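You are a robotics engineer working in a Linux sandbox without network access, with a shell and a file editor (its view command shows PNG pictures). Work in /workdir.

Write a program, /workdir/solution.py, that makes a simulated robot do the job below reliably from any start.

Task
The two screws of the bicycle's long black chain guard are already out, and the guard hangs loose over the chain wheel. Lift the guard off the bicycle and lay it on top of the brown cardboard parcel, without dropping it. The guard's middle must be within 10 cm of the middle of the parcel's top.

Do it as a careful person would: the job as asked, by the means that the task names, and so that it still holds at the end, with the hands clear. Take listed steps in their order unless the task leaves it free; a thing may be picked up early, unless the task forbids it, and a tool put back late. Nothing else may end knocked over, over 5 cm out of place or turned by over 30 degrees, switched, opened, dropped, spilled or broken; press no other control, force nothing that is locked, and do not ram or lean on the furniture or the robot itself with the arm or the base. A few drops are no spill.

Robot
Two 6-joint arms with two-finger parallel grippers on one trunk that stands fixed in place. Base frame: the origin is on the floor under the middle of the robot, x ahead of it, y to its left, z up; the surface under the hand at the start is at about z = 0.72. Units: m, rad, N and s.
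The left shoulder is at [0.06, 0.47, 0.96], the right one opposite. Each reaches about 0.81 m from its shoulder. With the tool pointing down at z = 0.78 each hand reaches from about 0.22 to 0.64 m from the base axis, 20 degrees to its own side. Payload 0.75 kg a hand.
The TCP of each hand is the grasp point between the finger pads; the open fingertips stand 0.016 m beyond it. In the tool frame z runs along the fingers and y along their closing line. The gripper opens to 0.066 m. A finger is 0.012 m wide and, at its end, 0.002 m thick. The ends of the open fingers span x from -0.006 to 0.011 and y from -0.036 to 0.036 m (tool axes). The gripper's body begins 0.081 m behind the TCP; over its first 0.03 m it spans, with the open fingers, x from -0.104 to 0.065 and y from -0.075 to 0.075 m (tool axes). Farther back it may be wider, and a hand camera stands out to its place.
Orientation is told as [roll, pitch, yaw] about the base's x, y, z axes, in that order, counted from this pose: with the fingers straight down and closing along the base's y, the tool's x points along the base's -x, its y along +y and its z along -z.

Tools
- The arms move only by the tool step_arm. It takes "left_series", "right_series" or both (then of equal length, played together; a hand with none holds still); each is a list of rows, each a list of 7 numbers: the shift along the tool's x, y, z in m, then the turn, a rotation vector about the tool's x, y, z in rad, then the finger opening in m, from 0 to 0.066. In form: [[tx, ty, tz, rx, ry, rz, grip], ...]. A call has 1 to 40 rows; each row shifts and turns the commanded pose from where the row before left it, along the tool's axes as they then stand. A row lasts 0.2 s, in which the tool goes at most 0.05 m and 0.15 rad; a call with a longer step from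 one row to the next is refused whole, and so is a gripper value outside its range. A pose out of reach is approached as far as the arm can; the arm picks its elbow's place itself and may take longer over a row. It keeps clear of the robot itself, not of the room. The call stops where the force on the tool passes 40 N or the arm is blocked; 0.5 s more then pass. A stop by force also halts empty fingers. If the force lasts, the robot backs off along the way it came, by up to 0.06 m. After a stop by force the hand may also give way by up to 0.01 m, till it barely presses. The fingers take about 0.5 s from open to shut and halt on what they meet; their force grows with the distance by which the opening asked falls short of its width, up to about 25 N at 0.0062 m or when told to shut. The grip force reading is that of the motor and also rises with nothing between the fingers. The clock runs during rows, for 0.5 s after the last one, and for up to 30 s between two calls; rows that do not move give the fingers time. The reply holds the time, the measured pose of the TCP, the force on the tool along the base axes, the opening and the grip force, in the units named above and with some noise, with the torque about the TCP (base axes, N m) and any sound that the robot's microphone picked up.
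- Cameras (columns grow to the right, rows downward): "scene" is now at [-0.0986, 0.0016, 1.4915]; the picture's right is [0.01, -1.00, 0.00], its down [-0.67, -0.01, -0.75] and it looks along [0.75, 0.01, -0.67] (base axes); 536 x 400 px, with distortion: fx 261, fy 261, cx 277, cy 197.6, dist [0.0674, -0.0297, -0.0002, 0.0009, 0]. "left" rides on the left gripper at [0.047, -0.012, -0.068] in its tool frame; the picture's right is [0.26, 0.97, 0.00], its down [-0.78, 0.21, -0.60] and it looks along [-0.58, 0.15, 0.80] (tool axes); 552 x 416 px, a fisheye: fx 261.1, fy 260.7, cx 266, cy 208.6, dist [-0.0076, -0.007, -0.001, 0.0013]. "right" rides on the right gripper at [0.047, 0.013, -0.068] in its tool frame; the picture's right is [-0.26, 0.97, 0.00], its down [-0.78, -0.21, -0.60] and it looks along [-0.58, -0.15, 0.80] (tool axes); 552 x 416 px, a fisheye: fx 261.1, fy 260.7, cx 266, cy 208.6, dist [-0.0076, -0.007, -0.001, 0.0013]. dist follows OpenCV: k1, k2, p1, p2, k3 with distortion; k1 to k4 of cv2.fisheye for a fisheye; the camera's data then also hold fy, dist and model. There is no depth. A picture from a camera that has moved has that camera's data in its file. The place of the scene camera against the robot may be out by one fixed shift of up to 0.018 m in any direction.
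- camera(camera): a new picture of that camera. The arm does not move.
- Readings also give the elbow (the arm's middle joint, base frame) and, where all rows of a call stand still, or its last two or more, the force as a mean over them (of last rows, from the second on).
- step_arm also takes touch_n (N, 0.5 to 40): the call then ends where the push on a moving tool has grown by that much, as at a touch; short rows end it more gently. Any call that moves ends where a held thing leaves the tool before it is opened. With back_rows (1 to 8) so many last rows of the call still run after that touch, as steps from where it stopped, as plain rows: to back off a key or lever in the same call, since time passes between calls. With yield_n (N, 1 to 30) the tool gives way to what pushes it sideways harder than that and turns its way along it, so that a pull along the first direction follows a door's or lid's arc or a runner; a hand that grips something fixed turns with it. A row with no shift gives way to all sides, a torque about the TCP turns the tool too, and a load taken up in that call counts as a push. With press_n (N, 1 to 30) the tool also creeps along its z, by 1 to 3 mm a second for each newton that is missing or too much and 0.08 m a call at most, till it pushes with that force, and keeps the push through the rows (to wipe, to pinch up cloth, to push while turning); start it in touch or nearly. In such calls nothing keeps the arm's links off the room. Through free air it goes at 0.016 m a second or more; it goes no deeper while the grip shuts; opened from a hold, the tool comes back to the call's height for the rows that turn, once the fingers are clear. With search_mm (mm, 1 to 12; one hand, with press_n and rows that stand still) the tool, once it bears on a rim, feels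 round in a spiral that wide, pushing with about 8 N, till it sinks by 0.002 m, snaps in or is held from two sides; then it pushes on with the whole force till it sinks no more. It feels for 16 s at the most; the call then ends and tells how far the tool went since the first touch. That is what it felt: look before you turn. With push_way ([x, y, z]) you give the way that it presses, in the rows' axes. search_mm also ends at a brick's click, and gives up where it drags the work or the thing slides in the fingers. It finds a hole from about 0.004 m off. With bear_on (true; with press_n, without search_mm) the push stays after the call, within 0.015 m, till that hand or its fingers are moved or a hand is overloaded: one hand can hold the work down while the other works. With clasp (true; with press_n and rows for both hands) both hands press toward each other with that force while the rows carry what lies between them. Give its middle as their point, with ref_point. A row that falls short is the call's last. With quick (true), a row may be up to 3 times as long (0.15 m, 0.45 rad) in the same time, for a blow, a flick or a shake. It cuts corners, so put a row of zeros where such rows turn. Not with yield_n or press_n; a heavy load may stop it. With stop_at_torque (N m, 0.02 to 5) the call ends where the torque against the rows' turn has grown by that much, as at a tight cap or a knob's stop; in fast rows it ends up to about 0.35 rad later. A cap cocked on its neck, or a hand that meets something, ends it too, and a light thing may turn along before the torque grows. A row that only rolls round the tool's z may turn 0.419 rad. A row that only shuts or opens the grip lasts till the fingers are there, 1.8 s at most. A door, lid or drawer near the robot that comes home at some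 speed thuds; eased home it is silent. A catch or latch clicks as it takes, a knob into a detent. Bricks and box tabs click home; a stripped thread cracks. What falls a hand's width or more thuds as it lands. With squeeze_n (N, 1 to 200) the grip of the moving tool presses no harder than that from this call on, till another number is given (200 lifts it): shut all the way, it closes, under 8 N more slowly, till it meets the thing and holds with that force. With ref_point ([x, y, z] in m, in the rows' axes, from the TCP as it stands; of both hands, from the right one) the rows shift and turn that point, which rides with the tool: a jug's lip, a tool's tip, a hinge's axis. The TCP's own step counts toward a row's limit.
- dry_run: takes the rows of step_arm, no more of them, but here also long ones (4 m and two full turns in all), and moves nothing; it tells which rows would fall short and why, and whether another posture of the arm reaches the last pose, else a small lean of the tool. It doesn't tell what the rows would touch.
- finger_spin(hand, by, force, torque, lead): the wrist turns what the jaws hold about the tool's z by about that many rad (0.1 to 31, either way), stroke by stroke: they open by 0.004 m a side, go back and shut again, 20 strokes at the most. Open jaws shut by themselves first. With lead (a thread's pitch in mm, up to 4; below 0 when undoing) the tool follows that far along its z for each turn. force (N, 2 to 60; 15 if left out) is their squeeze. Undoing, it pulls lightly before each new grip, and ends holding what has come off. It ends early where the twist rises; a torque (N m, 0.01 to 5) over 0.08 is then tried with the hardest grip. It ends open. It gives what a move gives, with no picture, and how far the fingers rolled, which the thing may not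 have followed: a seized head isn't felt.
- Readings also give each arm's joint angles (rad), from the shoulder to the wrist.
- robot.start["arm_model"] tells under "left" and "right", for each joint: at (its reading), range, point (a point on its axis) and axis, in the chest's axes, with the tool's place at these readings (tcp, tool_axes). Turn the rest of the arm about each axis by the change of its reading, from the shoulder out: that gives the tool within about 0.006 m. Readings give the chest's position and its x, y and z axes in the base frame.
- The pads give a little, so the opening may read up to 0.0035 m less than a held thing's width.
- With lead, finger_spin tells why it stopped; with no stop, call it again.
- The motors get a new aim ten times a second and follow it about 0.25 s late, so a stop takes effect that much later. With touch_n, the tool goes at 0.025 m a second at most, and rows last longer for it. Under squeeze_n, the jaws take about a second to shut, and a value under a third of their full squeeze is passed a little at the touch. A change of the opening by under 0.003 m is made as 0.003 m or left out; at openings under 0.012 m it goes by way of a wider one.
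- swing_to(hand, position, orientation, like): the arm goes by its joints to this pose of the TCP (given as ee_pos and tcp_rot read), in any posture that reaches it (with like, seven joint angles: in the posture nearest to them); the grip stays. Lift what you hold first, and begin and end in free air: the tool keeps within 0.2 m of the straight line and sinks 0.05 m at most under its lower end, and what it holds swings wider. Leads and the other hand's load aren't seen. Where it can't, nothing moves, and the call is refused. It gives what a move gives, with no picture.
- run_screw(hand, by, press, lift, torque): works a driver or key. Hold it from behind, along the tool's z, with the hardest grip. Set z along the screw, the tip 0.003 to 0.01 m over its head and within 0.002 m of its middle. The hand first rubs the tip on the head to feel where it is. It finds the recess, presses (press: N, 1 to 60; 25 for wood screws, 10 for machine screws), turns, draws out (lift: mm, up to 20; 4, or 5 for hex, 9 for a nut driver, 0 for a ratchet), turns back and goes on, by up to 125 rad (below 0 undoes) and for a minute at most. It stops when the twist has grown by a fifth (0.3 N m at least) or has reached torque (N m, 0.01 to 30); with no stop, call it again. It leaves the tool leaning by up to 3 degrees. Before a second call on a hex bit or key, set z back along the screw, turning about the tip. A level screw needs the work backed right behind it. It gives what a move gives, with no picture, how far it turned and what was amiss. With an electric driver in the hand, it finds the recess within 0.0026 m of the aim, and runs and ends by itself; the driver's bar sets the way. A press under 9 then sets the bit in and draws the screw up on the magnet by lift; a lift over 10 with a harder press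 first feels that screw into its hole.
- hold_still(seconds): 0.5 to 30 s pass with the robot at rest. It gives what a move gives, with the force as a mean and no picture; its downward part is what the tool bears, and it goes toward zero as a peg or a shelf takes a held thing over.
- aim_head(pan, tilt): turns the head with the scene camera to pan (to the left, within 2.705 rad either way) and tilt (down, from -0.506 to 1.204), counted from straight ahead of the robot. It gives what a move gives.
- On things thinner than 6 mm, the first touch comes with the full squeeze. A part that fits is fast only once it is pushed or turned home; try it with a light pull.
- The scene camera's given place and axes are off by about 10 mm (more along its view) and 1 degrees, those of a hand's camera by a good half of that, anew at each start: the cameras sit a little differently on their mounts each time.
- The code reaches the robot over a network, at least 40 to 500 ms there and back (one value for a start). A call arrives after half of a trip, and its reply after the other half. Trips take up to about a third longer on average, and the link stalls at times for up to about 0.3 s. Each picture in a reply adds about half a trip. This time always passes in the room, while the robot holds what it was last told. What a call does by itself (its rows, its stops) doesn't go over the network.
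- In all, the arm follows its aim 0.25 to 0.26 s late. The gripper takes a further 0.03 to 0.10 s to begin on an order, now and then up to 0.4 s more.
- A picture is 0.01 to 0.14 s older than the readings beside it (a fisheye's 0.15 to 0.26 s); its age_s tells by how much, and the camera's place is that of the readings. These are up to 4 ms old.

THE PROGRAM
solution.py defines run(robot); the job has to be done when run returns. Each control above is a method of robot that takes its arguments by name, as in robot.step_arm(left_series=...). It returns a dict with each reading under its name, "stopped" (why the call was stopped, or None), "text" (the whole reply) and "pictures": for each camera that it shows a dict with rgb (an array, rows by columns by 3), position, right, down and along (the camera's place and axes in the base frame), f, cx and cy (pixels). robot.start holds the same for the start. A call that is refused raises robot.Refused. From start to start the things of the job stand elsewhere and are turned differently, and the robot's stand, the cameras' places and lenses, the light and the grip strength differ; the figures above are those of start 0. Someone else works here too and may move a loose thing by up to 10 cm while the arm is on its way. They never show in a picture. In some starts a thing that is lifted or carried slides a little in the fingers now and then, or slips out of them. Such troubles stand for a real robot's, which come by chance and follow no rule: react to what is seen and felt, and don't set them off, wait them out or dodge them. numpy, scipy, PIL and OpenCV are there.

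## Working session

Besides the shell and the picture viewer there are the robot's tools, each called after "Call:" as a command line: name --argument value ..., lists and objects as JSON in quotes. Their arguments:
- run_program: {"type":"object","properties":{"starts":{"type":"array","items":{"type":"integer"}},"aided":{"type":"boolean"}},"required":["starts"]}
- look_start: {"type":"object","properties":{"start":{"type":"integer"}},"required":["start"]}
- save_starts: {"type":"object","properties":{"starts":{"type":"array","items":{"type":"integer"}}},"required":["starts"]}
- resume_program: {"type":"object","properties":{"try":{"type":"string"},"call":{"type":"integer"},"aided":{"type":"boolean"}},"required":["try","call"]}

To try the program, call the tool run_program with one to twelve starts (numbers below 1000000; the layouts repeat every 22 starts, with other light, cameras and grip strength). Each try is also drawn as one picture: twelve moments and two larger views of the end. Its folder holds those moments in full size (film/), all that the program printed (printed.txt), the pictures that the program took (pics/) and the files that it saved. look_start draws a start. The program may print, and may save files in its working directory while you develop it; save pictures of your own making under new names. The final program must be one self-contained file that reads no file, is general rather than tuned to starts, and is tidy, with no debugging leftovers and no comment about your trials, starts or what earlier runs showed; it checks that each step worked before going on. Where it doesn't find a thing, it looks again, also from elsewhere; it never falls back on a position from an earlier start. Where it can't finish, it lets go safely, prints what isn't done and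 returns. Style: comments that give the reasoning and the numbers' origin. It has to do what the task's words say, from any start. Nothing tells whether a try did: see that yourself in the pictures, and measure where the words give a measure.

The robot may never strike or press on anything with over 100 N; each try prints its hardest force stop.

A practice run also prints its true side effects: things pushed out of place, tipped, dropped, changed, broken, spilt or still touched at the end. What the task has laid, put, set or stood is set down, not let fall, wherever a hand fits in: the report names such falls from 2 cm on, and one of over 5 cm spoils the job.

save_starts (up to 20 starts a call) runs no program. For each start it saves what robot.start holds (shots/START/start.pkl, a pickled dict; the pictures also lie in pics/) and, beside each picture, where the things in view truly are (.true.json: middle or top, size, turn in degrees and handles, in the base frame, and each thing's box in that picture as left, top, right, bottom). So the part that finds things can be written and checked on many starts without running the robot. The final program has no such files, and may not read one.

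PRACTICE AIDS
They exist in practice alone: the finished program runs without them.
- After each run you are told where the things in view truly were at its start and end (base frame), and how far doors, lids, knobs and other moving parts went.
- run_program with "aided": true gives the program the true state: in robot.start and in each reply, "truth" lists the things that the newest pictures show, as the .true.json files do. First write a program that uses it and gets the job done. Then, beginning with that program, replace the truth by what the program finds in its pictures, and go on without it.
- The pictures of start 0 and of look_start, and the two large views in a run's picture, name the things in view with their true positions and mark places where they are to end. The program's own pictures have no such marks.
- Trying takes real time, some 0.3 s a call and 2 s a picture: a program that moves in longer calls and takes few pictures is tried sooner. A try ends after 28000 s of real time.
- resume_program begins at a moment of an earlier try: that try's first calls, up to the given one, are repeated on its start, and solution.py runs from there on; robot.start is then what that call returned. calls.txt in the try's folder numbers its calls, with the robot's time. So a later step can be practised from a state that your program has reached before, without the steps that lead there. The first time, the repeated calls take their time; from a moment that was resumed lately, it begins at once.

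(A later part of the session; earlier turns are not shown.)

```bash
cd /workdir/dev; ls; wc -l p*.py; cat mk.sh; cat p8_job.py
```

```text
G0.pkl
b1.py
ba2.pkl
base.py
bk.py
c1.py
cl.py
cl2.py
d.sh
data.py
dbg.py
dbgrun.py
e1.py
e10.py
e11.py
e12.py
e13.py
e14.py
e15.py
e16.py
e17.py
e18.py
e19.py
e2.py
e20.py
e21.py
e22.py
e23.py
e3.py
e4.py
e5.py
e6.py
e7.py
e8.py
e9.py
ed.py
f1.py
f2.py
f3.py
fd.py
fing.py
fing2.py
flip.py
g1.py
g2.py
g2b.py
gfit.pkl
h1.py
hdr.py
ho.pkl
ho.py
ho2.py
hold.py
jam.py
l5.py
l5b.py
l7.py
l7b.py
l8.py
lp.py
m2.py
m3.py
m4.py
mall.sh
mc.py
mc2.py
mem.py
mk.sh
mock.py
mont.py
mv.py
mv2.py
mv3.py
n1.py
n2.py
n3.py
n4.py
n5.py
n6.py
n7.py
n8.py
o0
o1
op.py
ov.py
p1_geom.py
p2_view.py
p3_models.py
p3b_models.py
p4_arm.py
p5_find.py
p6_hand.py
p7_plan.py
p8_job.py
pl.py
pm.py
pr.py
q1.py
q10.py
q2.py
q3.py
q4.py
q5.py
q6.py
q7.py
q8.py
q9.py
r1.py
r2.py
r3.py
r4.py
r5.py
r6.py
r7.py
r8.py
r9.py
rim.py
s5.py
seq.py
sfm.py
t1.py
t2.py
t3.py
t4.py
t5.py
tf.py
tg.py
tg2.py
tp.py
u.sh
v.sh
v7.py
vb.py
vf.py
vl.py
vm.py
vz.py
vz2.py
x1.py
x10.py
x11.py
x12.py
x2.py
x3.py
x4.py
x5.py
x6.py
x7.py
x8.py
x9.py
xh.py
xh_.py
xp.py
xs.py
xv.py
   84 p1_geom.py
  237 p2_view.py
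  126 p3_models.py
  112 p3b_models.py
  207 p4_arm.py
  152 p5_find.py
  134 p6_hand.py
  189 p7_plan.py
  450 p8_job.py
   24 pl.py
    7 pm.py
   18 pr.py
 1740 total
cd /workdir/dev; cat p1_geom.py p2_view.py p3_models.py p3b_models.py p4_arm.py p5_find.py p6_hand.py p7_plan.py p8_job.py "$@" > ../solution.py


# ---------------------------------------------------------------- the job

class Job:
    """What is known of the scene, and the steps that change it."""

    HEAD = np.array([-0.1, 0, 1.49])
    # How far a pose may be out (m, rad): as the head sees it, and as a hand camera last did.
    ROUGH, FINE = [0.018] * 3 + [0.05] * 3, [0.003] * 3 + [0.01] * 3

    # Room to leave on the way (m): the first covers the cameras' and the arm's 15 mm each.
    MARGINS = 0.033, 0.022, 0.012

    def __init__(self, robot):
        self.robot = robot
        self.hands = [Hand(robot, side) for side in HANDS]
        self.bicycle = self.parcel = self.guard = None
        self.crank = Bicycle.PEDAL
        self.holder = self.family = self.held = None    # who has the guard, how, and its pose there
        self.before = None                              # a picture with the guard still hanging
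        self.tried = []                                 # the hand and posture of each earlier pick
        self.offset = np.zeros(3)                       # the head camera's error, once it is known

    def other(self, hand):
        return self.hands[hand is self.hands[0]]

    def load(self, hand):
        balls = hand.arm.gripper(hand.width)
        return np.vstack([balls, GUARD.balls(self.held)]) if hand is self.holder else balls

    def bulk(self, hand):
        return np.column_stack(hand.arm.balls(hand.q, self.load(hand)))

    def room(self, hand=None, parcel=True):
        """The obstacles for a hand; with no hand, only those that stay where they are."""
        balls = [BICYCLE.balls(self.bicycle, self.crank)]
        if hand:
            balls += [self.bulk(self.other(hand))] + ([] if self.holder else [GUARD.balls(self.guard)])
        return Room(np.vstack(balls), [PARCEL.box(self.parcel)] if parcel else [])

    def hangs(self):
        """Whether the guard is upright at the chain wheel."""
        there = inverse(self.bicycle @ Bicycle.HANGING) @ self.guard
        return not self.holder and np.linalg.norm(there[:3, 3]) < 0.08 and there[1, 1] > 0.8

    def laid(self):
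        """Whether the guard lies on the parcel; 8 of the 10 cm allowed leave room for error."""
        there, eye = inverse(self.parcel) @ self.guard, apply(inverse(self.parcel), self.HEAD)
        # The head is least sure of distance, so the middle is taken 1 cm above the top instead.
        middle = eye + (there[:3, 3] - eye) * (0.01 - eye[2]) / (there[2, 3] - eye[2])
        return np.linalg.norm(middle[:2]) < 0.08 and abs(there[2, 3]) < 0.045 and abs(there[2, 2]) > 0.8

    # ---- looking

    def overview(self, towards=None):
        """A head-camera picture with the robot itself masked."""
        if towards is not None:
            x, y, z = towards - self.HEAD
            self.robot.aim_head(pan=float(np.arctan2(y, x)), tilt=float(min(np.arctan2(-z, np.hypot(x, y)), 1.1)))
        view = View(self.robot.camera(camera="scene")["pictures"]["scene"])
        view.place = shifted(view.place, self.offset)
        for hand in self.hands:
            view.hide_balls(self.bulk(hand) + [0, 0, 0, 0.015])
        view.hide(np.array([[x, y, 0.9] for x in (0.02, 0.17) for y in np.linspace(-0.58, 0.58, 9)]), 3)
        return view

    def close_view(self, hand):
        view = hand.look()
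        other = self.other(hand)
        view.hide_balls(np.column_stack(other.arm.balls(other.q, other.arm.gripper(other.width))) + [0, 0, 0, 0.004])
        return view

    def bicycle_moved(self, view):
        """Looks for the bicycle. Returns whether it is not where it was."""
        seen = find_bicycle(view, self.bicycle)
        if seen is self.bicycle:
            return False
        # No hand can be inside it, so the head errs at least by the shift that leaves both clear.
        errors = standing(*[np.linspace(-0.048, 0.048, 25)] * 2, [0])[:, None, :3, 3]
        balls = np.vstack([self.bulk(hand) for hand in self.hands])
        gaps = (Room(BICYCLE.balls(seen)).gap(balls[:, :3] - errors) - balls[:, 3]).min(1)
        error = errors[(np.linalg.norm(errors[:, 0], axis=1) + 10 * np.maximum(-0.004 - gaps, 0)).argmin(), 0]
        self.offset, view.place, seen = self.offset + error, shifted(view.place, error), shifted(seen, error)
        if self.guard is not None and self.hangs():
            self.guard = seen @ Bicycle.HANGING
        self.bicycle, self.before = seen, None
        return True

    def survey(self):
        """Finds the bicycle, the parcel and the loose guard, turning the head if need be."""
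        parcel, found = None, []
        first = None if self.guard is None else self.guard[:3, 3]
        for towards in (first, [0.55, 0, 0.9], [0.45, -0.4, 0.9], [0.45, 0.4, 0.9]):
            view = self.overview(None if towards is None else np.array(towards))
            self.bicycle_moved(view)
            parcel = find_parcel(view) if parcel is None else parcel
            if self.bicycle is not None and parcel is not None:
                found.append((*find_guard(view, self.bicycle, parcel, self.guard, self.before), view))
                if found[-1][0] > 1.38:
                    break
        score, guard, view = max(found, key=lambda find: find[0], default=(0, None, None))
        if score < 1.15:
            raise Setback("the bicycle, the parcel or the guard is not to be seen")
        self.parcel, self.guard = parcel, guard
        if not self.hangs():        # a falling guard can turn the crank
            view.hide_balls(GUARD.balls(guard) + [0, 0, 0, 0.015])
            self.crank = find_crank(view, self.bicycle, self.crank)
        else:
            self.before = view
        DBG.survey(self, view, score)

    def sight(self, hand, doubt, pivot):
        """Corrects the guard's pose by a hand-camera picture. Returns how far it was out."""
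        view, hangs, start, fit = self.close_view(hand), self.hangs(), self.guard, align
        if not hangs and doubt is not self.FINE:
            if self.holder or start[2, 2] > -0.96:
                fit = partial(align_turned, axis=X)
            else:       # from above a roll looks like a change of height, but face down it lies level
                start = nudged(start, np.r_[0, 0, 0, start[2, 1], 0, 0], Guard.WEIGHT)
        # Off the bicycle it may look black, or mirror the ceiling's light.
        models = [LIT_GUARD] if hangs else [GUARD, SHINY_GUARD]
        seen, support = max((fit(view, model, start, doubt, pivot) for model in models), key=lambda f: f[1])
        DBG.fit('see', hand, view, seen, support, 'lit' if hangs else 'guard')
        if support < (0.5 if doubt is self.FINE else 0.6):
            return np.inf
        error, self.guard = apply(seen, pivot) - apply(self.guard, pivot), seen
        if hangs:       # the hand's measure is good to millimetres, the head's to centimetres
            self.offset, self.before.place = self.offset + error, shifted(self.before.place, error)
            self.bicycle = shifted(self.bicycle, apply(seen, pivot) - apply(self.bicycle @ Bicycle.HANGING, pivot))
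        elif self.family is None:
            self.offset, self.bicycle = self.offset + error, shifted(self.bicycle, error)
        return np.linalg.norm(error)

    def check_grip(self):
        if not self.holder.holds:
            self.holder = None
            raise Setback("the guard has left the hand")

    def check_hold(self):
        """Measures where the guard sits in the fingers."""
        hand = self.holder
        view = self.close_view(hand)
        self.guard = hand.tool @ self.held
        self.check_grip()
        # It can slide along the pads and swing about the closing line, but hardly otherwise.
        pivot, line = inverse(self.held)[:3, 3], np.abs(self.held[1, :3])
        doubt = np.r_[0.005 - 0.003 * line, 0.035 + 0.08 * line]
        seen, support = align_turned(view, HELD_GUARD, self.guard, doubt, pivot, self.held[1, :3])
        DBG.fit('hold', hand, view, seen, support)
        if support > 0.55:
            self.guard, self.held = seen, inverse(hand.tool) @ seen

    # ---- moving

    def expect(self, stopped):
        if stopped:
            raise Setback("the arm stopped: " + stopped)

    def route(self, hand, joints):
        """A way round the obstacles to these joint angles, and paces that suit its width."""
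        arm, room, load = hand.arm, self.room(hand), self.load(hand)
        for margin in () if np.isnan(joints).any() else self.MARGINS:
            way = find_way(arm, room, load, hand.q, joints, margin)
            if way is not None:
                most = Hand.STEADY if hand is self.holder else Hand.FAST
                return way[1:], np.interp(room.clearance(arm, way[1:], load), [0.015, 0.05], [Hand.SLOW, most])
        raise Setback("there is no free way for the arm")

    def travel(self, hand, joints, watchful=False):
        """Takes a hand to these joint angles; if watchful, with an eye on the bicycle."""
        for attempt in range(4):
            start, (way, paces) = hand.tool, self.route(hand, joints)
            for leg in np.array_split(np.arange(len(way)), min(3, len(way)) if watchful else 1):
                stopped = hand.follow(way[leg], 1.5 * Hand.SLOW if attempt else paces[leg])
                if watchful and self.bicycle_moved(self.overview()):
                    raise Setback("the bicycle has been moved")
                if stopped:
                    break
            if not hand.dragged(stopped, start, attempt):
                break
        self.expect(stopped)

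    def withdraw(self, hand):
        """Opens an empty hand, draws it back along its fingers and takes it out of the way."""
        if np.abs(hand.q - hand.home).max() > 0.1:
            if hand.opening == 0:
                hand.grip(self.family.opening)
            room, load = self.room(hand), self.load(hand)
            if room.clearance(hand.arm, hand.q, load) < 0.02:
                hand.slide(backed(hand.tool, 0.07), 2 * Hand.SLOW)
            costs = tight(room.clearance(hand.arm, Arm.RESTS, load), 0, 0.06)
            hand.home = Arm.RESTS[(costs + np.abs(Arm.RESTS[:, :2] - [0, -0.34]).sum(1) / 4).argmin()]
            self.travel(hand, hand.home)

    def grasp(self, hand, family, number, doubt):
        """Closes in on the guard under the hand camera's eye and takes hold of it."""
        tool, (first, *later) = family.tools[number], family.looks[:, number]
        hand.grip(Hand.OPEN)        # so that the fingers hide least of the guard
        self.travel(hand, hand.arm.solve(self.guard @ first), watchful=not self.holder)
        for _ in range(4):
            out = self.sight(hand, doubt, tool[:3, 3])
            if out < 0.012:
                break
            doubt = doubt if np.isinf(out) else doubt * np.repeat([0.5, 1], 3)
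            self.expect(hand.settle(backed(self.guard @ first, 0.02 * np.isinf(out))))
        else:
            raise Setback("the guard is not where the hand expected it")
        hand.opening = family.opening
        for look in later:
            self.expect(hand.settle(self.guard @ look))
            # Only beside the chain wheel is it so tight that each of these looks has to succeed.
            if self.sight(hand, self.FINE, tool[:3, 3]) > 0.012 and family is EDGE:
                raise Setback("the guard is not where the hand expected it")
        self.expect(hand.settle(self.guard @ tool))
        DBG.step(self, hand, self.guard @ tool, 'in ')
        self.family = family
        hand.grip(0, 15 if self.hangs() else 200)
        DBG.say('shut', hand.width)
        if not family.widths[0] < hand.width < family.widths[1]:
            raise Setback("the fingers missed the guard")
        self.holder, self.held = hand, family.held[number]

    def place(self, hand, family, held, width, start, haste=1):
        """The best way to lay the guard down from the posture `start`: (cost, tool pose)."""
        joints, costs = rate_places(hand.arm, self.room(parcel=False), self.parcel, family, held, width)
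        costs = costs + haste * effort(start, joints)
        if not np.isfinite(costs).any():
            return np.inf, None
        return costs.min(), hand.arm.links(joints[costs.argmin()])[0]

    def relay(self, hand):
        """What it costs this hand to pass the guard on and have the other one lay it down."""
        other = self.other(hand)
        return 1.8 + self.place(other, BELLY, BELLY.held[BELLY.costs.argmin()], 0.003, other.q)[0]

    def parcel_moved(self):
        """Looks at the parcel again. Returns whether it is not where it was."""
        view = self.overview(self.parcel[:3, 3])
        seen = find_parcel(view)
        DBG.fit('parcel', None, view, seen if seen is not None else self.parcel, seen is not None, 'parcel')
        if seen is None:
            return False
        moved, self.parcel = np.linalg.norm(seen[:2, 3] - self.parcel[:2, 3]) > 0.025, seen
        return moved

    # ---- the steps

    def pick(self):
        """Takes the guard with the hand that does it best, the way to the parcel counted in."""
        options, hangs, room = [], self.hangs(), self.room()
        out = unhooking(self.guard, self.bicycle) if hangs else [0.03 * Z]
        relays = {hand: self.relay(hand) for hand in self.hands}
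        for hand, family in product(self.hands, [EDGE] if hangs else [FLANGE, BELLY]):
            tools = self.guard @ family.tools
            joints = hand.arm.solve(tools)
            stages = np.stack([*self.guard @ family.looks, tools, *(shifted(tools, by) for by in out)])
            costs = family.costs + 0.5 * effort(hand.q, joints) + rate_way_in(hand.arm, self.room(hand), stages, -0.008, 0.02)
            costs += sum(np.abs(joints - q).max(1) < 0.3 for earlier, q in self.tried if earlier is hand)
            if not hangs:       # the fingertips need room too; the head's centimetre is allowed for
                tips = room.gap(apply(tools, [[0.003, side * family.opening / 2, 0.017] for side in (1, -1)]))
                costs += tight(tips.min(1) + max(TABLE - apply(self.guard, GUARD.body)[:, 2].min(), 0), -0.008, 0.005)
            # Grasps that differ in posture are weighed for as long as one could still win.
            while costs.min() + 0.5 < min((option[0] for option in options), default=np.inf):
                number = costs.argmin()
                later, _ = self.place(hand, family, family.held[number], 0.03, joints[number])
                options.append((costs[number] + 0.5 * min(later, relays[hand], 20), hand, family, number))
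                costs[np.abs(joints - joints[number]).max(1) < 0.25] = np.inf
        if not options:
            raise Setback("no hand can get at the guard")
        _, hand, family, number = min(options, key=lambda option: option[0])
        DBG.say('pick', hand.side, 'EFB'[[EDGE, FLANGE, BELLY].index(family)], number, np.round([o[0] for o in options], 1))
        self.tried.append((hand, hand.arm.solve(self.guard @ family.tools[number])))
        self.grasp(hand, family, number, self.ROUGH)
        if hangs:
            self.unhook(hand)
        else:
            self.lift(hand)

    def lift(self, hand):
        """Raises a guard that was lying: straight up, or aslant where that gains room."""
        self.expect(hand.slide(shifted(hand.tool, 0.03 * Z), Hand.SLOW))
        goals = shifted(hand.tool, [[x, y, 0.03] for x, y in product((0, -0.06, 0.06), repeat=2)])
        gaps = self.room(hand).clearance(hand.arm, hand.arm.solve(goals), self.load(hand))
        self.expect(hand.slide(goals[np.minimum(gaps, 0.035).argmax()], 2 * Hand.SLOW))

    def square_up(self, hand):
        """Rolls the hand until the fingers lie flat on the guard. Returns the tool's pose then.

        Gripped askew, the guard jams between the crank and the chain wheel.
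        """
        start = hand.tool
        for angle in np.radians([8, 12, 16, 19, 22, 25]):
            # The inner finger rolls over the chain, some 23 mm above the rim.
            goal = pose(about(self.guard[:3, 0], -angle) @ start[:3, :3],
                        start[:3, 3] - 0.023 * angle * self.bicycle[:3, 1])
            stopped = hand.slide(goal, Hand.SLOW)
            DBG.step(self, hand, goal, stopped)
            if hand.width < 0.032:
                break
        return goal

    def heave(self, hand, goal):
        """Raises the guard to a pose, aiming higher while friction holds it back.

        The soft arm follows sideways more readily than upward: if it went on outward too early,
        it would drag the guard against the crank and turn that.
        """
        for extra in (0, 0.012, 0.024):
            self.check_grip()
            stopped = hand.slide(shifted(goal, extra * Z), Hand.SLOW)
            DBG.step(self, hand, goal, stopped)
            if hand.tool[2, 3] > goal[2, 3] - 0.009:
                break
        return stopped

    def unhook(self, hand):
        """Lifts the guard off the bicycle."""
        grasped, steps = hand.tool, unhooking(self.guard, self.bicycle)
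        if inverse(self.held)[0, 3] < 0.09:
            raised, slid, *way = shifted(grasped, steps)
            for goal in raised, slid:       # in the light grip it pivots about its nose
                self.heave(hand, goal)
            hand.grip(0)
        else:                               # so near the nose there is no lever for that
            hand.grip(0)
            raised = self.square_up(hand)
            way = shifted(raised, steps[1:] - 0.6 * steps[0])
        for more in np.outer([0, 0.008], self.bicycle[:3, 0] + Z):
            for goal in way:
                stopped = self.heave(hand, shifted(goal, more))
            # Held by the bicycle it sits askew in the fingers; once free, they shut to its 30 mm.
            if not stopped and hand.width < 0.034:
                return
        for goal in raised, grasped:
            hand.slide(goal, Hand.SLOW)
        self.holder = None
        raise Setback("the guard did not come free")

    def hand_over(self):
        """Passes the guard in mid-air to the other hand, which takes it by the belly."""
        giver, taker, family = self.holder, self.other(self.holder), self.family
        cost, joints, number = best_meeting(giver, taker, self.room(), self.bicycle, self.held)
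        if np.isinf(cost):
            raise Setback("the hands cannot meet")
        DBG.say('meet', round(cost, 1), number, np.round(giver.arm.links(joints)[0] @ self.held, 2)[:3].T.tolist())
        self.travel(giver, joints)
        self.check_hold()
        # Each hand is up to 6 degrees and 25 mm from where it is read.
        self.grasp(taker, BELLY, number, [0.02] * 3 + [0.11] * 3)
        giver.grip(family.opening)
        self.expect(giver.slide(backed(giver.tool, 0.07), 2 * Hand.SLOW))
        self.check_hold()
        self.withdraw(giver)

    def carry(self):
        """Brings the guard over the parcel; the other hand takes over if it does that far better."""
        hand = self.holder
        cost, goal = self.place(hand, self.family, self.held, hand.width, hand.q)
        DBG.say('cost', round(cost, 1))
        if self.family is not BELLY and cost > self.relay(hand):
            self.hand_over()
            return self.carry()
        if goal is None:
            raise Setback("the parcel is out of reach")
        DBG.place(self, goal, cost)
        self.travel(hand, hand.arm.solve(shifted(goal, HOVER * Z)))

    def lay(self):
        """Carries the guard over the parcel, sets it down and slips the fingers out."""
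        self.check_hold()
        self.parcel_moved()
        for _ in range(3):
            self.carry()
            if not self.parcel_moved():
                break
        hand = self.holder
        self.check_hold()
        cost, goal = self.place(hand, self.family, self.held, hand.width, hand.q, haste=4)
        if goal is None:
            raise Setback("the parcel is out of reach")
        DBG.place(self, goal, cost)
        self.travel(hand, hand.arm.solve(shifted(goal, 0.04 * Z)))
        self.expect(hand.settle(shifted(goal, 0.025 * Z)))
        stopped = hand.slide(shifted(goal, -0.004 * Z), Hand.SLOW)
        DBG.step(self, hand, goal, stopped)
        self.let_go(hand)

    def let_go(self, hand):
        """Slips the fingers out; the hand rises only when the guard has stayed behind."""
        self.guard, self.holder, hand.opening = hand.tool @ self.held, None, self.family.release
        opened, tipped, clear = leaving(hand.tool, self.family, hand.width)
        out = clear[:3, 3] - tipped[:3, 3]
        hand.slide(opened, Hand.SLOW)
        for lower in (0, 0.004, 0.008, 0.012):
            stopped = hand.slide(shifted(tipped, -lower * Z), Hand.SLOW)
            DBG.step(self, hand, tipped, stopped)
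            stopped = hand.slide(shifted(hand.tool, out), Hand.SLOW)
            DBG.step(self, hand, clear, stopped)
            view = self.close_view(hand)
            seen, support = align(view, HELD_GUARD, shifted(self.guard, out),
                                  [0.008] * 3 + [0.12, 0.06, 0.06], inverse(self.held)[:3, 3])
            pads = apply(hand.tool, list(product([0.003], [-hand.width / 2, hand.width / 2], [-0.01, 0, 0.01])))
            DBG.fit('left', hand, view, seen, support)
            DBG.say('gap', round(cKDTree(apply(seen, GUARD.sheet[:, 0])).query(pads)[0].min(), 3))
            if support < 0.6 or cKDTree(apply(seen, GUARD.sheet[:, 0])).query(pads)[0].min() > 0.009:
                break
        hand.slide(shifted(hand.tool, 0.08 * Z), Hand.STEADY)
        DBG.step(self, hand, hand.tool, None)

    def advance(self):
        """One round from whatever state things are in. Returns whether the job is done."""
        if self.bicycle is not None:
            self.bicycle_moved(self.overview())
        for hand in self.hands:
            if hand is not self.holder:
                self.withdraw(hand)
        if not self.holder:
            self.survey()
            if self.laid():
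                return True
            self.pick()
        self.lay()
        return False

    def give_up(self):
        """Lowers a guard that is still held until it meets something, lets go and draws back."""
        hand, self.holder = self.holder, None
        if hand:
            hand.send(shifted(hand.aim, -np.outer(np.arange(0, hand.tool[2, 3] - TABLE, 0.01), Z)), touch_n=15)
            self.guard = hand.tool @ self.held
        for hand in self.hands:
            self.withdraw(hand)


def run(robot):
    job = Job(robot)
    for _ in range(DBG.ROUNDS):
        try:
            if job.advance():
                print("The guard lies on the parcel.")
                return
        except (Setback, robot.Refused) as why:
            print("Setback:", why)
            DBG.say("SETBACK", why)
    try:
        job.give_up()
    except (Setback, robot.Refused) as why:
        print("A hand stays where it is:", why)
    print("Not done: the guard was not seen lying on the parcel.")
```

```bash
cd /workdir/dev; cat p1_geom.py p4_arm.py p7_plan.py
```

```text
from functools import partial
from itertools import product

import cv2
import numpy as np
from numpy.linalg import inv as inverse
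from scipy.ndimage import map_coordinates
from scipy.optimize import minimize
from scipy.spatial import cKDTree
from scipy.spatial.transform import Rotation

X, Y, Z = np.eye(3)
HANDS = ("left", "right")
DOWN = np.diag([-1.0, 1, -1])                # tool axes at a read orientation of zero
TABLE = 0.72                                # height of the counter (robot's description)


# ---------------------------------------------------------------- poses (4 x 4 matrices)

def unit(v):
    v = np.asarray(v, float)
    return v / (np.linalg.norm(v, axis=-1, keepdims=True) + 1e-12)


def pose(rotation=np.eye(3), position=(0, 0, 0)):
    """One pose, or a stack of them where either part is a stack."""
    T = np.zeros(np.broadcast_shapes(np.shape(rotation)[:-2], np.shape(position)[:-1]) + (4, 4))
    T[..., :3, :3], T[..., :3, 3], T[..., 3, 3] = rotation, position, 1
    return T


def turn(vector):
    vector = np.asarray(vector, float)
    return Rotation.from_rotvec(vector.reshape(-1, 3)).as_matrix().reshape(vector.shape + (3,))


def turn_of(rotation):
    return Rotation.from_matrix(rotation).as_rotvec()


def about(axis, angles):
    return turn(np.multiply.outer(angles, axis))


def apply(T, points):
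    """Points carried by one pose, or by each pose of a stack."""
    points = np.asarray(points)
    moved = np.atleast_2d(points) @ np.swapaxes(T[..., :3, :3], -1, -2) + T[..., None, :3, 3]
    return moved[..., 0, :] if points.ndim == 1 else moved


def shifted(T, by):
    return pose(T[..., :3, :3], T[..., :3, 3] + by)


def backed(tool, by):
    """The tool drawn back along its fingers."""
    return shifted(tool, -by * tool[..., :3, 2])


def axes(z, y):
    """The rotation with this z axis whose y axis is nearest to y."""
    z = unit(z)
    x = unit(np.cross(y, z))
    return np.column_stack([x, np.cross(z, x), z])


def nudged(T, steps, pivot):
    """T after steps (shift, turn about pivot), all in T's own axes; one step or a stack."""
    steps = np.asarray(steps)
    R = turn(steps[..., 3:])
    return T @ pose(R, steps[..., :3] + pivot - R @ pivot)


def along(corners, step):
    """Evenly spaced points on a polyline, and the direction at each."""
    corners = np.asarray(corners, float)
    legs = np.diff(corners, axis=0)
    run = np.r_[0, np.cumsum(np.linalg.norm(legs, axis=1))]
    count = max(1, round(run[-1] / step))
    at = (np.arange(count) + 0.5) * run[-1] / count
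    points = np.column_stack([np.interp(at, run, c) for c in corners.T])
    return points, unit(legs[np.searchsorted(run, at) - 1])



# ---------------------------------------------------------------- arms

class Arm:
    """Kinematics and bulk of one arm.

    Lengths and limits are those of robot.start["arm_model"], the limits less about 0.1 rad.
    The wrist stays bent its first way, by 0.2 rad or more: a straight one cannot follow rows.
    """

    UPPER, FORE, HAND = np.array([0.0596, 0, 0.3]), 0.3, 0.2
    LOW = np.array([-2.6, -1.7, 0.45, -2.95, 0.2, -2.95])
    HIGH = np.array([2.6, 1.18, 3.0, 2.95, 2.12, 2.95])
    LEVERS = np.array([5, 5, 4, 2, 2, 2])       # about how far a rad moves the load (dm)
    # Folded with the fingers down, as the robot usually waits, or turned aside from there.
    RESTS = np.array([[waist, lean, 1.585, 0, 1.9, 0]
                      for waist in np.arange(-1.2, 1.3, 0.3) for lean in (-0.34, -0.55)])
    STRETCHED = 1.35                # with less at the elbow, friction tends to stop the arm
    # Rail, motor, wrist and the two cameras: (x, y, z, radius) in the tool frame.
    BODY = np.array([[0, y, -0.09, 0.023] for y in (-0.056, -0.028, 0, 0.028, 0.056)]
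                    + [[0, 0, -0.12, 0.04], [0, 0, -0.16, 0.04], [0, 0, -0.2, 0.045],
                       [-0.05, 0, -0.105, 0.028], [-0.085, 0, -0.12, 0.034], [0.05, 0, -0.077, 0.022]])
    FINGER = np.array([[0.004, 0.002, 0.012, 0.005], [0.002, 0.006, -0.001, 0.008],
                       [0, 0.01, -0.016, 0.012], [0, 0.015, -0.036, 0.017], [0, 0.017, -0.06, 0.02]])

    def __init__(self, side):
        self.sign = -1 if side == "left" else 1
        self.shoulder = np.array([0.06, -0.47 * self.sign, 0.96])

    def links(self, q):
        """Tool pose and elbow at one set of joint angles, or at a stack."""
        q = np.moveaxis(np.asarray(q), -1, 0)
        R = about(self.sign * Z, q[0]) @ about(Y, q[1])
        elbow = self.shoulder + R @ self.UPPER
        R = R @ about(Y, q[2])
        wrist = elbow + self.FORE * R[..., 2]
        R = R @ about(self.sign * Z, q[3]) @ about(Y, q[4]) @ about(self.sign * Z, q[5])
        return pose(R, wrist + self.HAND * R[..., 2]), elbow

    def solve(self, T):
        """Joint angles for one tool pose or a stack; NaN where it is out of reach."""
        upper, lean = np.linalg.norm(self.UPPER), np.arctan2(self.UPPER[0], self.UPPER[2])
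        x, y, z = np.moveaxis(T[..., :3, 3] - self.HAND * T[..., :3, 2] - self.shoulder, -1, 0)
        fold = (x * x + y * y + z * z - upper ** 2 - self.FORE ** 2) / (2 * upper * self.FORE)
        fold, waist = np.arccos(np.clip(fold, -1, 1)), np.arctan2(y, x)
        rise = (np.arctan2(np.hypot(x, y), z)
                - np.arctan2(self.FORE * np.sin(fold), upper + self.FORE * np.cos(fold)))
        W = np.swapaxes(about(Z, waist) @ about(Y, rise + fold), -1, -2) @ T[..., :3, :3]
        q = np.stack([self.sign * waist, rise - lean, fold + lean,
                      self.sign * np.arctan2(W[..., 1, 2], W[..., 0, 2]),
                      np.arccos(np.clip(W[..., 2, 2], -1, 1)),
                      self.sign * np.arctan2(W[..., 2, 1], -W[..., 2, 0])], -1)
        return np.where(((q > self.LOW) & (q < self.HIGH)).all(-1, keepdims=True), q, np.nan)

    def strain(self, q):
        """A cost for a stretched arm, and for joints with no room left for corrections."""
        left = np.minimum(q - self.LOW, self.HIGH - q) / [0.2, 0.2, 0.3, 0.3, 0.35, 0.3]
        stretch = np.maximum(self.STRETCHED - q[..., 2], 0) / 0.6
        return np.nan_to_num((np.clip(1 - left, 0, 1) ** 2).sum(-1) + stretch ** 2, nan=np.inf)

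    def gripper(self, opening):
        """Balls (x, y, z, radius) that cover the hand, in the tool frame."""
        finger = self.FINGER + [0, opening / 2, 0, 0]
        return np.vstack([finger, finger * [1, -1, 1, 1], self.BODY])

    def balls(self, q, load):
        """Centres and radii of the balls of `load` (tool frame) and of the two long links."""
        T, elbow = self.links(q)
        wrist = T[..., :3, 3] - self.HAND * T[..., :3, 2]
        share = np.linspace(0, 1, 8)[1:, None]
        fore = wrist[..., None, :] + share * (elbow - wrist)[..., None, :]
        upper = elbow[..., None, :] + share[:5] * (self.shoulder - elbow)[..., None, :]
        return (np.concatenate([apply(T, load[:, :3]), fore, upper], -2),
                np.r_[load[:, 3], np.full(12, 0.042)])


def box_gap(points, T, half):
    """Signed distance of points from a box about the pose T."""
    out = np.abs((points - T[:3, 3]) @ T[:3, :3]) - half
    return np.linalg.norm(np.maximum(out, 0), axis=-1) + np.minimum(out.max(-1), 0)


class Room:
    """What an arm has to keep clear of: balls, boxes and the counter."""

    # The robot's shoulder plate, and its neck with the head, as far out as dry_run finds that it
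    # refuses to go; round each shoulder it keeps 0.1 m free.
    TRUNK = [(pose(position=[-0.026, 0, 0.78]), np.array([0.2, 0.595, 0.09])),
             (pose(position=[-0.14, 0, 1.25]), np.array([0.092, 0.092, 0.342]))]

    def __init__(self, balls, boxes=()):
        self.radii, self.tree, self.boxes = balls[:, 3], cKDTree(balls[:, :3]), boxes

    def gap(self, points):
        far, index = self.tree.query(points, distance_upper_bound=0.17)
        gap = np.minimum(far - np.append(self.radii, 0)[index], points[..., 2] - TABLE)
        return np.minimum.reduce([gap] + [box_gap(points, *box) for box in self.boxes])

    def gaps(self, arm, q, load):
        """The gaps of all the balls of the arm and its load, for a stack of joint angles."""
        centres, radii = arm.balls(q, load)
        # Its own body is placed exactly, so that needs a third of the margin of what a camera placed.
        shoulder = np.linalg.norm(centres - arm.shoulder + 0.03 * Z, axis=-1) - 0.1
        shoulder[..., -12:] = np.inf
        trunk = np.minimum.reduce([shoulder] + [box_gap(centres, *box) for box in self.TRUNK])
        gaps = np.minimum(self.gap(centres) - radii, 3 * (trunk - radii))
        # What the hand holds must also keep off the arm's own links.
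        own = np.min([np.linalg.norm(centres[..., :-12, :] - centres[..., [i], :], axis=-1) for i in range(-10, 0)], 0)
        gaps[..., :-12] = np.minimum(gaps[..., :-12], own - radii[:-12] - 0.02)
        # And with the wrist over the shoulder the first joint would have to spin to follow the tool.
        wrist = np.linalg.norm((centres[..., -12, :] - arm.shoulder)[..., :2], axis=-1)
        gaps[..., -12] = np.minimum(gaps[..., -12], wrist - 0.06)
        return gaps

    def clearance(self, arm, q, load):
        """The least of those gaps; minus infinity for a pose that is out of reach."""
        gap, reached = np.full(q.shape[:-1], -np.inf), ~np.isnan(q[..., 0])
        if reached.any():
            gap[reached] = self.gaps(arm, q[reached], load).min(-1)
        return gap


def between(a, b, step=0.03):
    """Joint angles from a to b, both included, at most `step` rad apart."""
    return np.linspace(a, b, int(np.abs(b - a).max() / step) + 2)


def through(corners):
    """Closely spaced joint angles along a path that is given by its corners."""
    return np.vstack([corners[0]] + [between(a, b)[1:] for a, b in zip(corners, corners[1:])])


def eased(arm, room, load, path, count=40):
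    """The path pulled taut like a rubber band that everything near it pushes away."""
    run = np.r_[0, np.cumsum(np.linalg.norm(np.diff(path, axis=0) * Arm.LEVERS, axis=1) + 1e-9)]
    band = np.column_stack([np.interp(np.linspace(0, run[-1], count), run, joint) for joint in path.T])

    def energy(inner):
        band[1:-1] = inner.reshape(-1, 6) / Arm.LEVERS
        gaps = room.gaps(arm, band[1:-1, None] + 0.002 * np.eye(7, 6, -1), load)
        crowd = (np.maximum(1 - gaps / 0.06, 0) ** 6).sum(-1) ** 0.5    # mainly the nearest ball's
        legs = np.diff(band, axis=0) * Arm.LEVERS
        slope = (crowd[:, 1:] - crowd[:, :1]) / 0.002 / Arm.LEVERS - 2 * np.diff(legs, axis=0)
        return crowd[:, 0].sum() + (legs ** 2).sum(), slope.ravel()

    limits = np.column_stack([np.minimum(arm.LOW, path.min(0)), np.maximum(arm.HIGH, path.max(0))])
    best = minimize(energy, (band[1:-1] * Arm.LEVERS).ravel(), jac=True, method="L-BFGS-B",
                    bounds=np.tile(limits * Arm.LEVERS[:, None], (count - 2, 1)), options={"maxfun": 50})
    band[1:-1] = best.x.reshape(-1, 6) / Arm.LEVERS
    return through(band)


def find_way(arm, room, load, start, goal, margin):
    """A joint path that keeps `margin` from the room, or None (RRT-connect).

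    A ball that is closer than that at an end only has to draw away as the path leaves the end.
    """
    ends, chance = np.array([start, goal]), np.random.default_rng(0)
    low, high = np.minimum(arm.LOW, ends.min(0)), np.maximum(arm.HIGH, ends.max(0))
    balls, tight = arm.balls(ends, load)[0], room.gaps(arm, ends, load)

    def spare(q):
        away = np.linalg.norm(arm.balls(q, load)[0][:, None] - balls, axis=-1)
        needed = np.minimum(tight, np.maximum(tight.min(1, keepdims=True), 0.005)) - 0.003 + 0.2 * away
        return (room.gaps(arm, q, load) - np.minimum(margin, needed.min(1))).min(-1)

    def grow(tree, aim):
        """Adds a branch towards the aim; a tree is a list of paths from its root."""
        near = min(tree, key=lambda path: np.abs(path[-1] - aim) @ Arm.LEVERS)
        line = between(near[-1], aim)
        reached = np.append(spare(line) >= 0, False).argmin()
        if reached < 2:
            return None
        tree.append(near + [line[reached - 1 if reached == len(line) else reached // 2]])
        return tree[-1]

    def straightened(path):
        """The path pulled straight, a stretch and a few joints at a time."""
        for _ in range(100):
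            i, j = np.sort(np.clip(chance.integers(-10, len(path) + 10, 2), 0, len(path) - 1))
            stretch = np.where(chance.random(6) < 0.5, np.linspace(path[i], path[j], j - i + 1), path[i:j + 1])
            if spare(stretch[::2]).min() >= 0:
                path[i:j + 1] = stretch
        return path

    trees, found = ([[start]], [[goal]]), [ends] if spare(through(ends)).min() >= 0 else []
    for attempt in range(0 if found else 800):
        side = attempt % 2
        # Aims lie between the ends, or round an outlying twig: that gets out of narrow places.
        twigs = np.array([path[-1] for path in trees[side]])
        outlying = twigs[(np.abs(twigs - twigs.mean(0)).sum(1) * chance.random(len(twigs))).argmax()]
        middle = outlying if attempt % 6 < 4 else start + chance.random() * (goal - start)
        aims = np.clip(middle + chance.normal(size=(12, 6)) * chance.uniform(0.2, 2) / Arm.LEVERS, low, high)
        one = grow(trees[side], aims[spare(aims).argmax()])
        other = one and grow(trees[1 - side], one[-1])
        if other and np.allclose(one[-1], other[-1]):
            found.append((one + other[-2::-1])[::1 - 2 * side])
            if len(found) == 5:
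                break
    if not found:
        return None
    path = through(min(found, key=lambda way: np.abs(np.diff(way, axis=0)).sum()))
    path = path if found[0] is ends else straightened(path)
    band = eased(arm, room, load, path)
    DBG.way(arm, room, load, path, band, spare(band).min(), margin)
    return band if spare(band).min() > -0.005 else path     # a band can jump over something thin


# ---------------------------------------------------------------- choosing grasps and places

def fingers_at(tip, way, line):
    """Both tool poses whose fingers end at `tip`, point this way and close along this line."""
    # The middle of the fingers' ends lies at x = 0.003, z = 0.017 in the tool frame.
    return [pose(axes(way, side * np.asarray(line)), tip) @ pose(position=[-0.003, 0, -0.017])
            for side in (1, -1)]


class Grasps:
    """A family of grasps in the guard's frame. Rows: cost, tools before and after closing."""

    def __init__(self, openings, widths, hinge, slants, side, looks, rows):
        self.opening, self.release = openings           # going in and going out
        self.widths = widths                            # the fingers' range once they hold
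        # The guard is laid face down, at one of these slants on the edge that is away from the
        # hand. That edge, its hinge when let go, is the line y = hinge[0] - hinge[1] * x.
        self.hinge = np.array([0, hinge[0], Guard.FACE])
        self.rests = pose(about(X, np.radians(180 + np.array(slants))) @ about(Z, hinge[1]))
        costs, before, after = zip(*rows)
        self.costs, self.tools = np.repeat(costs, len(before[0])), np.concatenate(before)
        self.held = inverse(np.concatenate(after))
        # On its way in the tool stops to look, (aside, back) by so much: seen from one side of the
        # closing line, the part between the fingers is not edge on.
        line = self.tools[:, :3, 1] * np.sign(self.tools[:, :3, 1] @ side)[:, None]
        self.looks = np.stack([backed(shifted(self.tools, aside * line), back) for aside, back in looks])


def edge_grasps():
    """One finger on the face and one on the flange's rim, from the flange's side.

    On the bicycle the best room for the inner finger is at x = 0.04, between the chain stay
    and the chain wheel, and only with the hand tilted well off the chain. The camera has to
    look towards the nose: the plain tail does not show where along the guard the hand is.
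    """
    def flat(lean):
        return np.array([np.sin(lean), -np.cos(lean), 0])

    def row(cost, x, lean, way, line, swung):
        # The inner finger passes the rim at 7 mm and reaches 17 mm beyond it.
        depth = 0.017 / np.cos(lean) ** 0.3
        tip = [x, Guard.TOP, Guard.RIM] + axes(way, line) @ [0, -0.022, depth]
        return (cost, fingers_at(tip, way, line)[:1],
                fingers_at([x, Guard.TOP, 0] + depth * flat(lean), flat(swung), -Z)[:1])

    rows = []
    for tilt, lean in product(np.radians([22, 25, 29, 33]), np.radians(np.arange(-60, 41, 4))):
        rows.append(row(((tilt - 0.44) / 0.15) ** 2 + ((lean - 0.2) / 0.8) ** 2, 0.04, lean,
                        np.cos(tilt) * flat(lean) - np.sin(tilt) * Z,
                        -np.cos(tilt) * Z - np.sin(tilt) * np.minimum(flat(lean), 0), lean))
    # A last resort for an arm that comes from far ahead: over the top of the chain wheel. So far
    # from its middle the guard swings in the fingers, until its flange lies along them.
    tilted = about(X, np.radians(34))
    for lean in np.radians([-56, -50, -44]):
        rows.append(row(10, 0.13, lean, tilted @ flat(lean), -tilted @ Z, np.radians(-80)))
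    return Grasps((0.058, 0.066), (0.024, 0.053), (-0.0064, 0.148), [-25, -32, -39, -46],
                  Z, [(0.06, 0.1), (0, 0.055), (0, 0.022)], rows)


def flange_grasps():
    """The flange pinched from the hollow side, 20 of its 30 mm deep."""
    rows = []
    for x in np.arange(-0.02, 0.08, 0.015):
        for lean in np.radians(np.arange(-48, 49, 12)):
            tools = fingers_at([x, Guard.TOP - 0.001, Guard.RIM + 0.02], [np.tan(lean), 0, 1], Y)
            rows.append((((x - Guard.WEIGHT[0]) / 0.05) ** 2 + (lean / 0.9) ** 2, tools, tools))
    return Grasps((0.034, 0.034), (0.0012, 0.008), (Guard.TOP, 0), [0], Y, [(0.045, 0.11), (0, 0.04)], rows)


def belly_grasps():
    """The plate pinched from its free edge, opposite a hand with the edge grasp.

    In mid-air the fingers go on square and 27 mm deep. Face up on the counter the plate is only
    30 mm above it: the hand has to dip 38 degrees, and gets 20 mm between its fingers.
    """
    rows, edge = [], np.array([Guard.WEIGHT[0], -0.013, Guard.FACE])
    for dip, depth, aside in ((0, 0.027, 0), (np.radians(38), 0.02, 0.006)):
        dipped = pose(about(X, -dip), edge) @ pose(position=aside * Z - edge)
        for lean in np.radians(np.arange(-40, 41, 10)):
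            tools = fingers_at(edge + depth * Y, [np.tan(lean), 1, 0], Z)[:1]
            rows.append(((lean / 0.7) ** 2 + dip, dipped @ tools, tools))
    return Grasps((0.04, 0.04), (0.0012, 0.02), (Guard.TOP, 0), [30, 40, 50], Z, [(0.1, 0.1), (0.025, 0.05)], rows)


EDGE, FLANGE, BELLY = edge_grasps(), flange_grasps(), belly_grasps()
HOVER = 0.06                        # from here the hand camera sees guard and parcel together


def tight(gap, least, ample):
    """A cost for clearance: none from `ample` on, 2 at `least`, and endless below that."""
    return np.where(gap < least, np.inf, 2 * np.clip((ample - gap) / (ample - least), 0, 1) ** 2)


def effort(start, joints):
    """A cost for the way between two postures."""
    return 0.2 * np.nan_to_num(np.abs(joints - start).sum(-1), nan=np.inf)


def unhooking(guard, bicycle):
    """Shifts of the hand that take the guard off the bicycle, counted from the grasp.

    The plate hangs behind the crank arm, and pulled outward it would only turn the crank: so
    it rises in its own plane first. The front bracket holds the nose down until the guard has
    slid some 18 mm forward.
    """
    ahead, up, away = bicycle[:3, 0], unit(Z - guard[2, 2] * guard[:3, 2]), -bicycle[:3, 1]
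    steps = [[3, 32, -1], [14, 42, 2], [19, 55, 8], [19, 68, 14], [19, 68, 35], [19, 68, 60]]
    return np.array(steps) / 1000 @ [ahead, up, away]


def rate_way_in(arm, room, stages, least, ample):
    """The cost of going through these stages (a stack of tool poses each) without a stumble."""
    q = arm.solve(stages)
    smooth = np.abs(np.diff(q, axis=0)).max((0, -1)) < 0.9
    q[:, ~smooth] = np.nan
    return 2 * arm.strain(q).max(0) + tight(room.clearance(arm, q, Arm.BODY).min(0), least, ample)


def resting_poses(family, held, opening):
    """Poses of the guard, in the parcel's frame, at which it or a finger just meets the top.

    It goes face down: face up it would perch on its rim, with the nose hanging below the top.
    The cost is mainly the distance from the middle, and how far the guard still has to sink.
    """
    fingers = apply(inverse(held), np.vstack(Fingers(opening).hulls()))
    spots = np.arange(-0.06, 0.061, 0.02)
    T = np.concatenate([standing(spots, spots, np.radians(np.arange(0, 360, 12)), rest) for rest in family.rests])
    at = apply(T, np.vstack([GUARD.body, fingers]))
    T[:, 2, 3] = -np.where((np.abs(at[..., :2]) < Parcel.HALF).all(-1), at[..., 2], 1).min(1)
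    weight = apply(T, Guard.WEIGHT)
    middle = apply(T, family.hinge) - family.hinge[1] * unit(T[:, :3, 1] * [1, 1, 0])
    off = np.linalg.norm(middle[:, :2], axis=1)
    good = (off < 0.061) & (np.abs(weight) < [*Parcel.HALF - 0.04, 0.032]).all(1)
    return T[good], ((off / 0.04) ** 2 + (weight[:, 2] / 0.025) ** 2 + 0.5 * T[:, 1, 0] ** 2)[good]


def leaving(tool, family, width):
    """Three tool poses on the way out from a guard that has been laid down: open, half, clear.

    Held from the side, the guard lies on the lower pad, which would drag it along. So that finger
    stays put while the other opens; then it tips up to 50 degrees and sinks to the box, so that
    the guard's edge slides down it as it draws away.
    """
    if family is FLANGE:
        return np.stack([tool, backed(tool, 0.02), backed(tool, 0.05)])
    up = tool[..., :3, 1] * np.sign(tool[..., 2:3, 1])
    tip = apply(tool, np.array([0.003, 0, 0.017])) - width / 2 * up
    opened = shifted(tool, (family.release - width) / 2 * up)
    R = turn(unit(np.cross(Z, up)) * (np.radians(50) - np.arccos(up[..., 2:])))
    tipped = pose(R, tip - (R @ tip[..., None])[..., 0]) @ opened
    fingers = np.vstack(Fingers(family.release).hulls())
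    lowest = apply(tipped, fingers[fingers[:, 2] > -0.05])[..., 2:].min(-2)    # their roots overhang
    tipped = shifted(tipped, (TABLE + Parcel.HEIGHT - 0.007 - lowest) * Z)
    return np.stack([opened, tipped, shifted(tipped, 0.004 * Z - 0.035 * unit(up * [1, 1, 0]))])


def rate_places(arm, room, parcel, family, held, opening):
    """Joint angles that lay the guard on the parcel, and their costs. The room lacks the parcel."""
    poses, costs = resting_poses(family, held, opening)
    tools = parcel @ poses @ inverse(held)
    q = arm.solve(np.concatenate([[shifted(tools, HOVER * Z), tools], leaving(tools, family, opening)]))
    body = (box_gap(apply(tools, Arm.BODY[:, :3]), *PARCEL.box(parcel)) - Arm.BODY[:, 3]).min(1)
    costs = costs + 2 * arm.strain(q).max(0) + tight(body, 0, 0.015)
    good = np.isfinite(costs) & (np.abs(np.diff(q, axis=0)).max((0, 2)) < 0.9)
    gap = np.minimum(room.clearance(arm, q[:2, good], np.vstack([Arm.BODY, GUARD.balls(held)])).min(0),
                     room.clearance(arm, q[-1, good], Arm.BODY))
    return q[1, good], costs[good] + tight(gap, 0.01, 0.05)


def best_meeting(giver, taker, room, bicycle, held):
    """Where to pass the guard in mid-air: (cost, the giver's joints, the taker's grasp)."""
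    chance, count = np.random.default_rng(0), 12000
    guards = pose(Rotation.random(count, chance).as_matrix(),
                  chance.uniform([0.25, -0.25, 1.0], [0.5, 0.25, 1.35], (count, 3)))
    tools = guards @ inverse(held)
    q = giver.arm.solve(np.stack([tools, backed(tools, 0.07)]))
    # Over the counter, which ends some 0.4 m from the bicycle, rather than over the floor.
    outside = np.maximum(-apply(inverse(bicycle), guards[:, :3, 3])[:, 1] - 0.27, 0)
    costs = 2 * giver.arm.strain(q).max(0) + effort(giver.q, q[0]) + (outside / 0.1) ** 2
    good = np.argsort(costs)[:600]
    gap = room.clearance(giver.arm, q[0, good], np.vstack([Arm.BODY, GUARD.balls(held)]))
    square = np.abs(BELLY.tools[:, 2, 2]) < 0.01
    stages = guards[good, None] @ np.stack([*BELLY.looks, BELLY.tools])[:, None, square]
    costs = ((costs[good] + tight(gap, 0.035, 0.08))[:, None] + BELLY.costs[square]
             + effort(taker.q, taker.arm.solve(stages[-1])) + rate_way_in(taker.arm, room, stages, 0.035, 0.08))
    best, number = np.unravel_index(costs.argmin(), costs.shape)
    return costs.min(), q[0, good[best]], number
```

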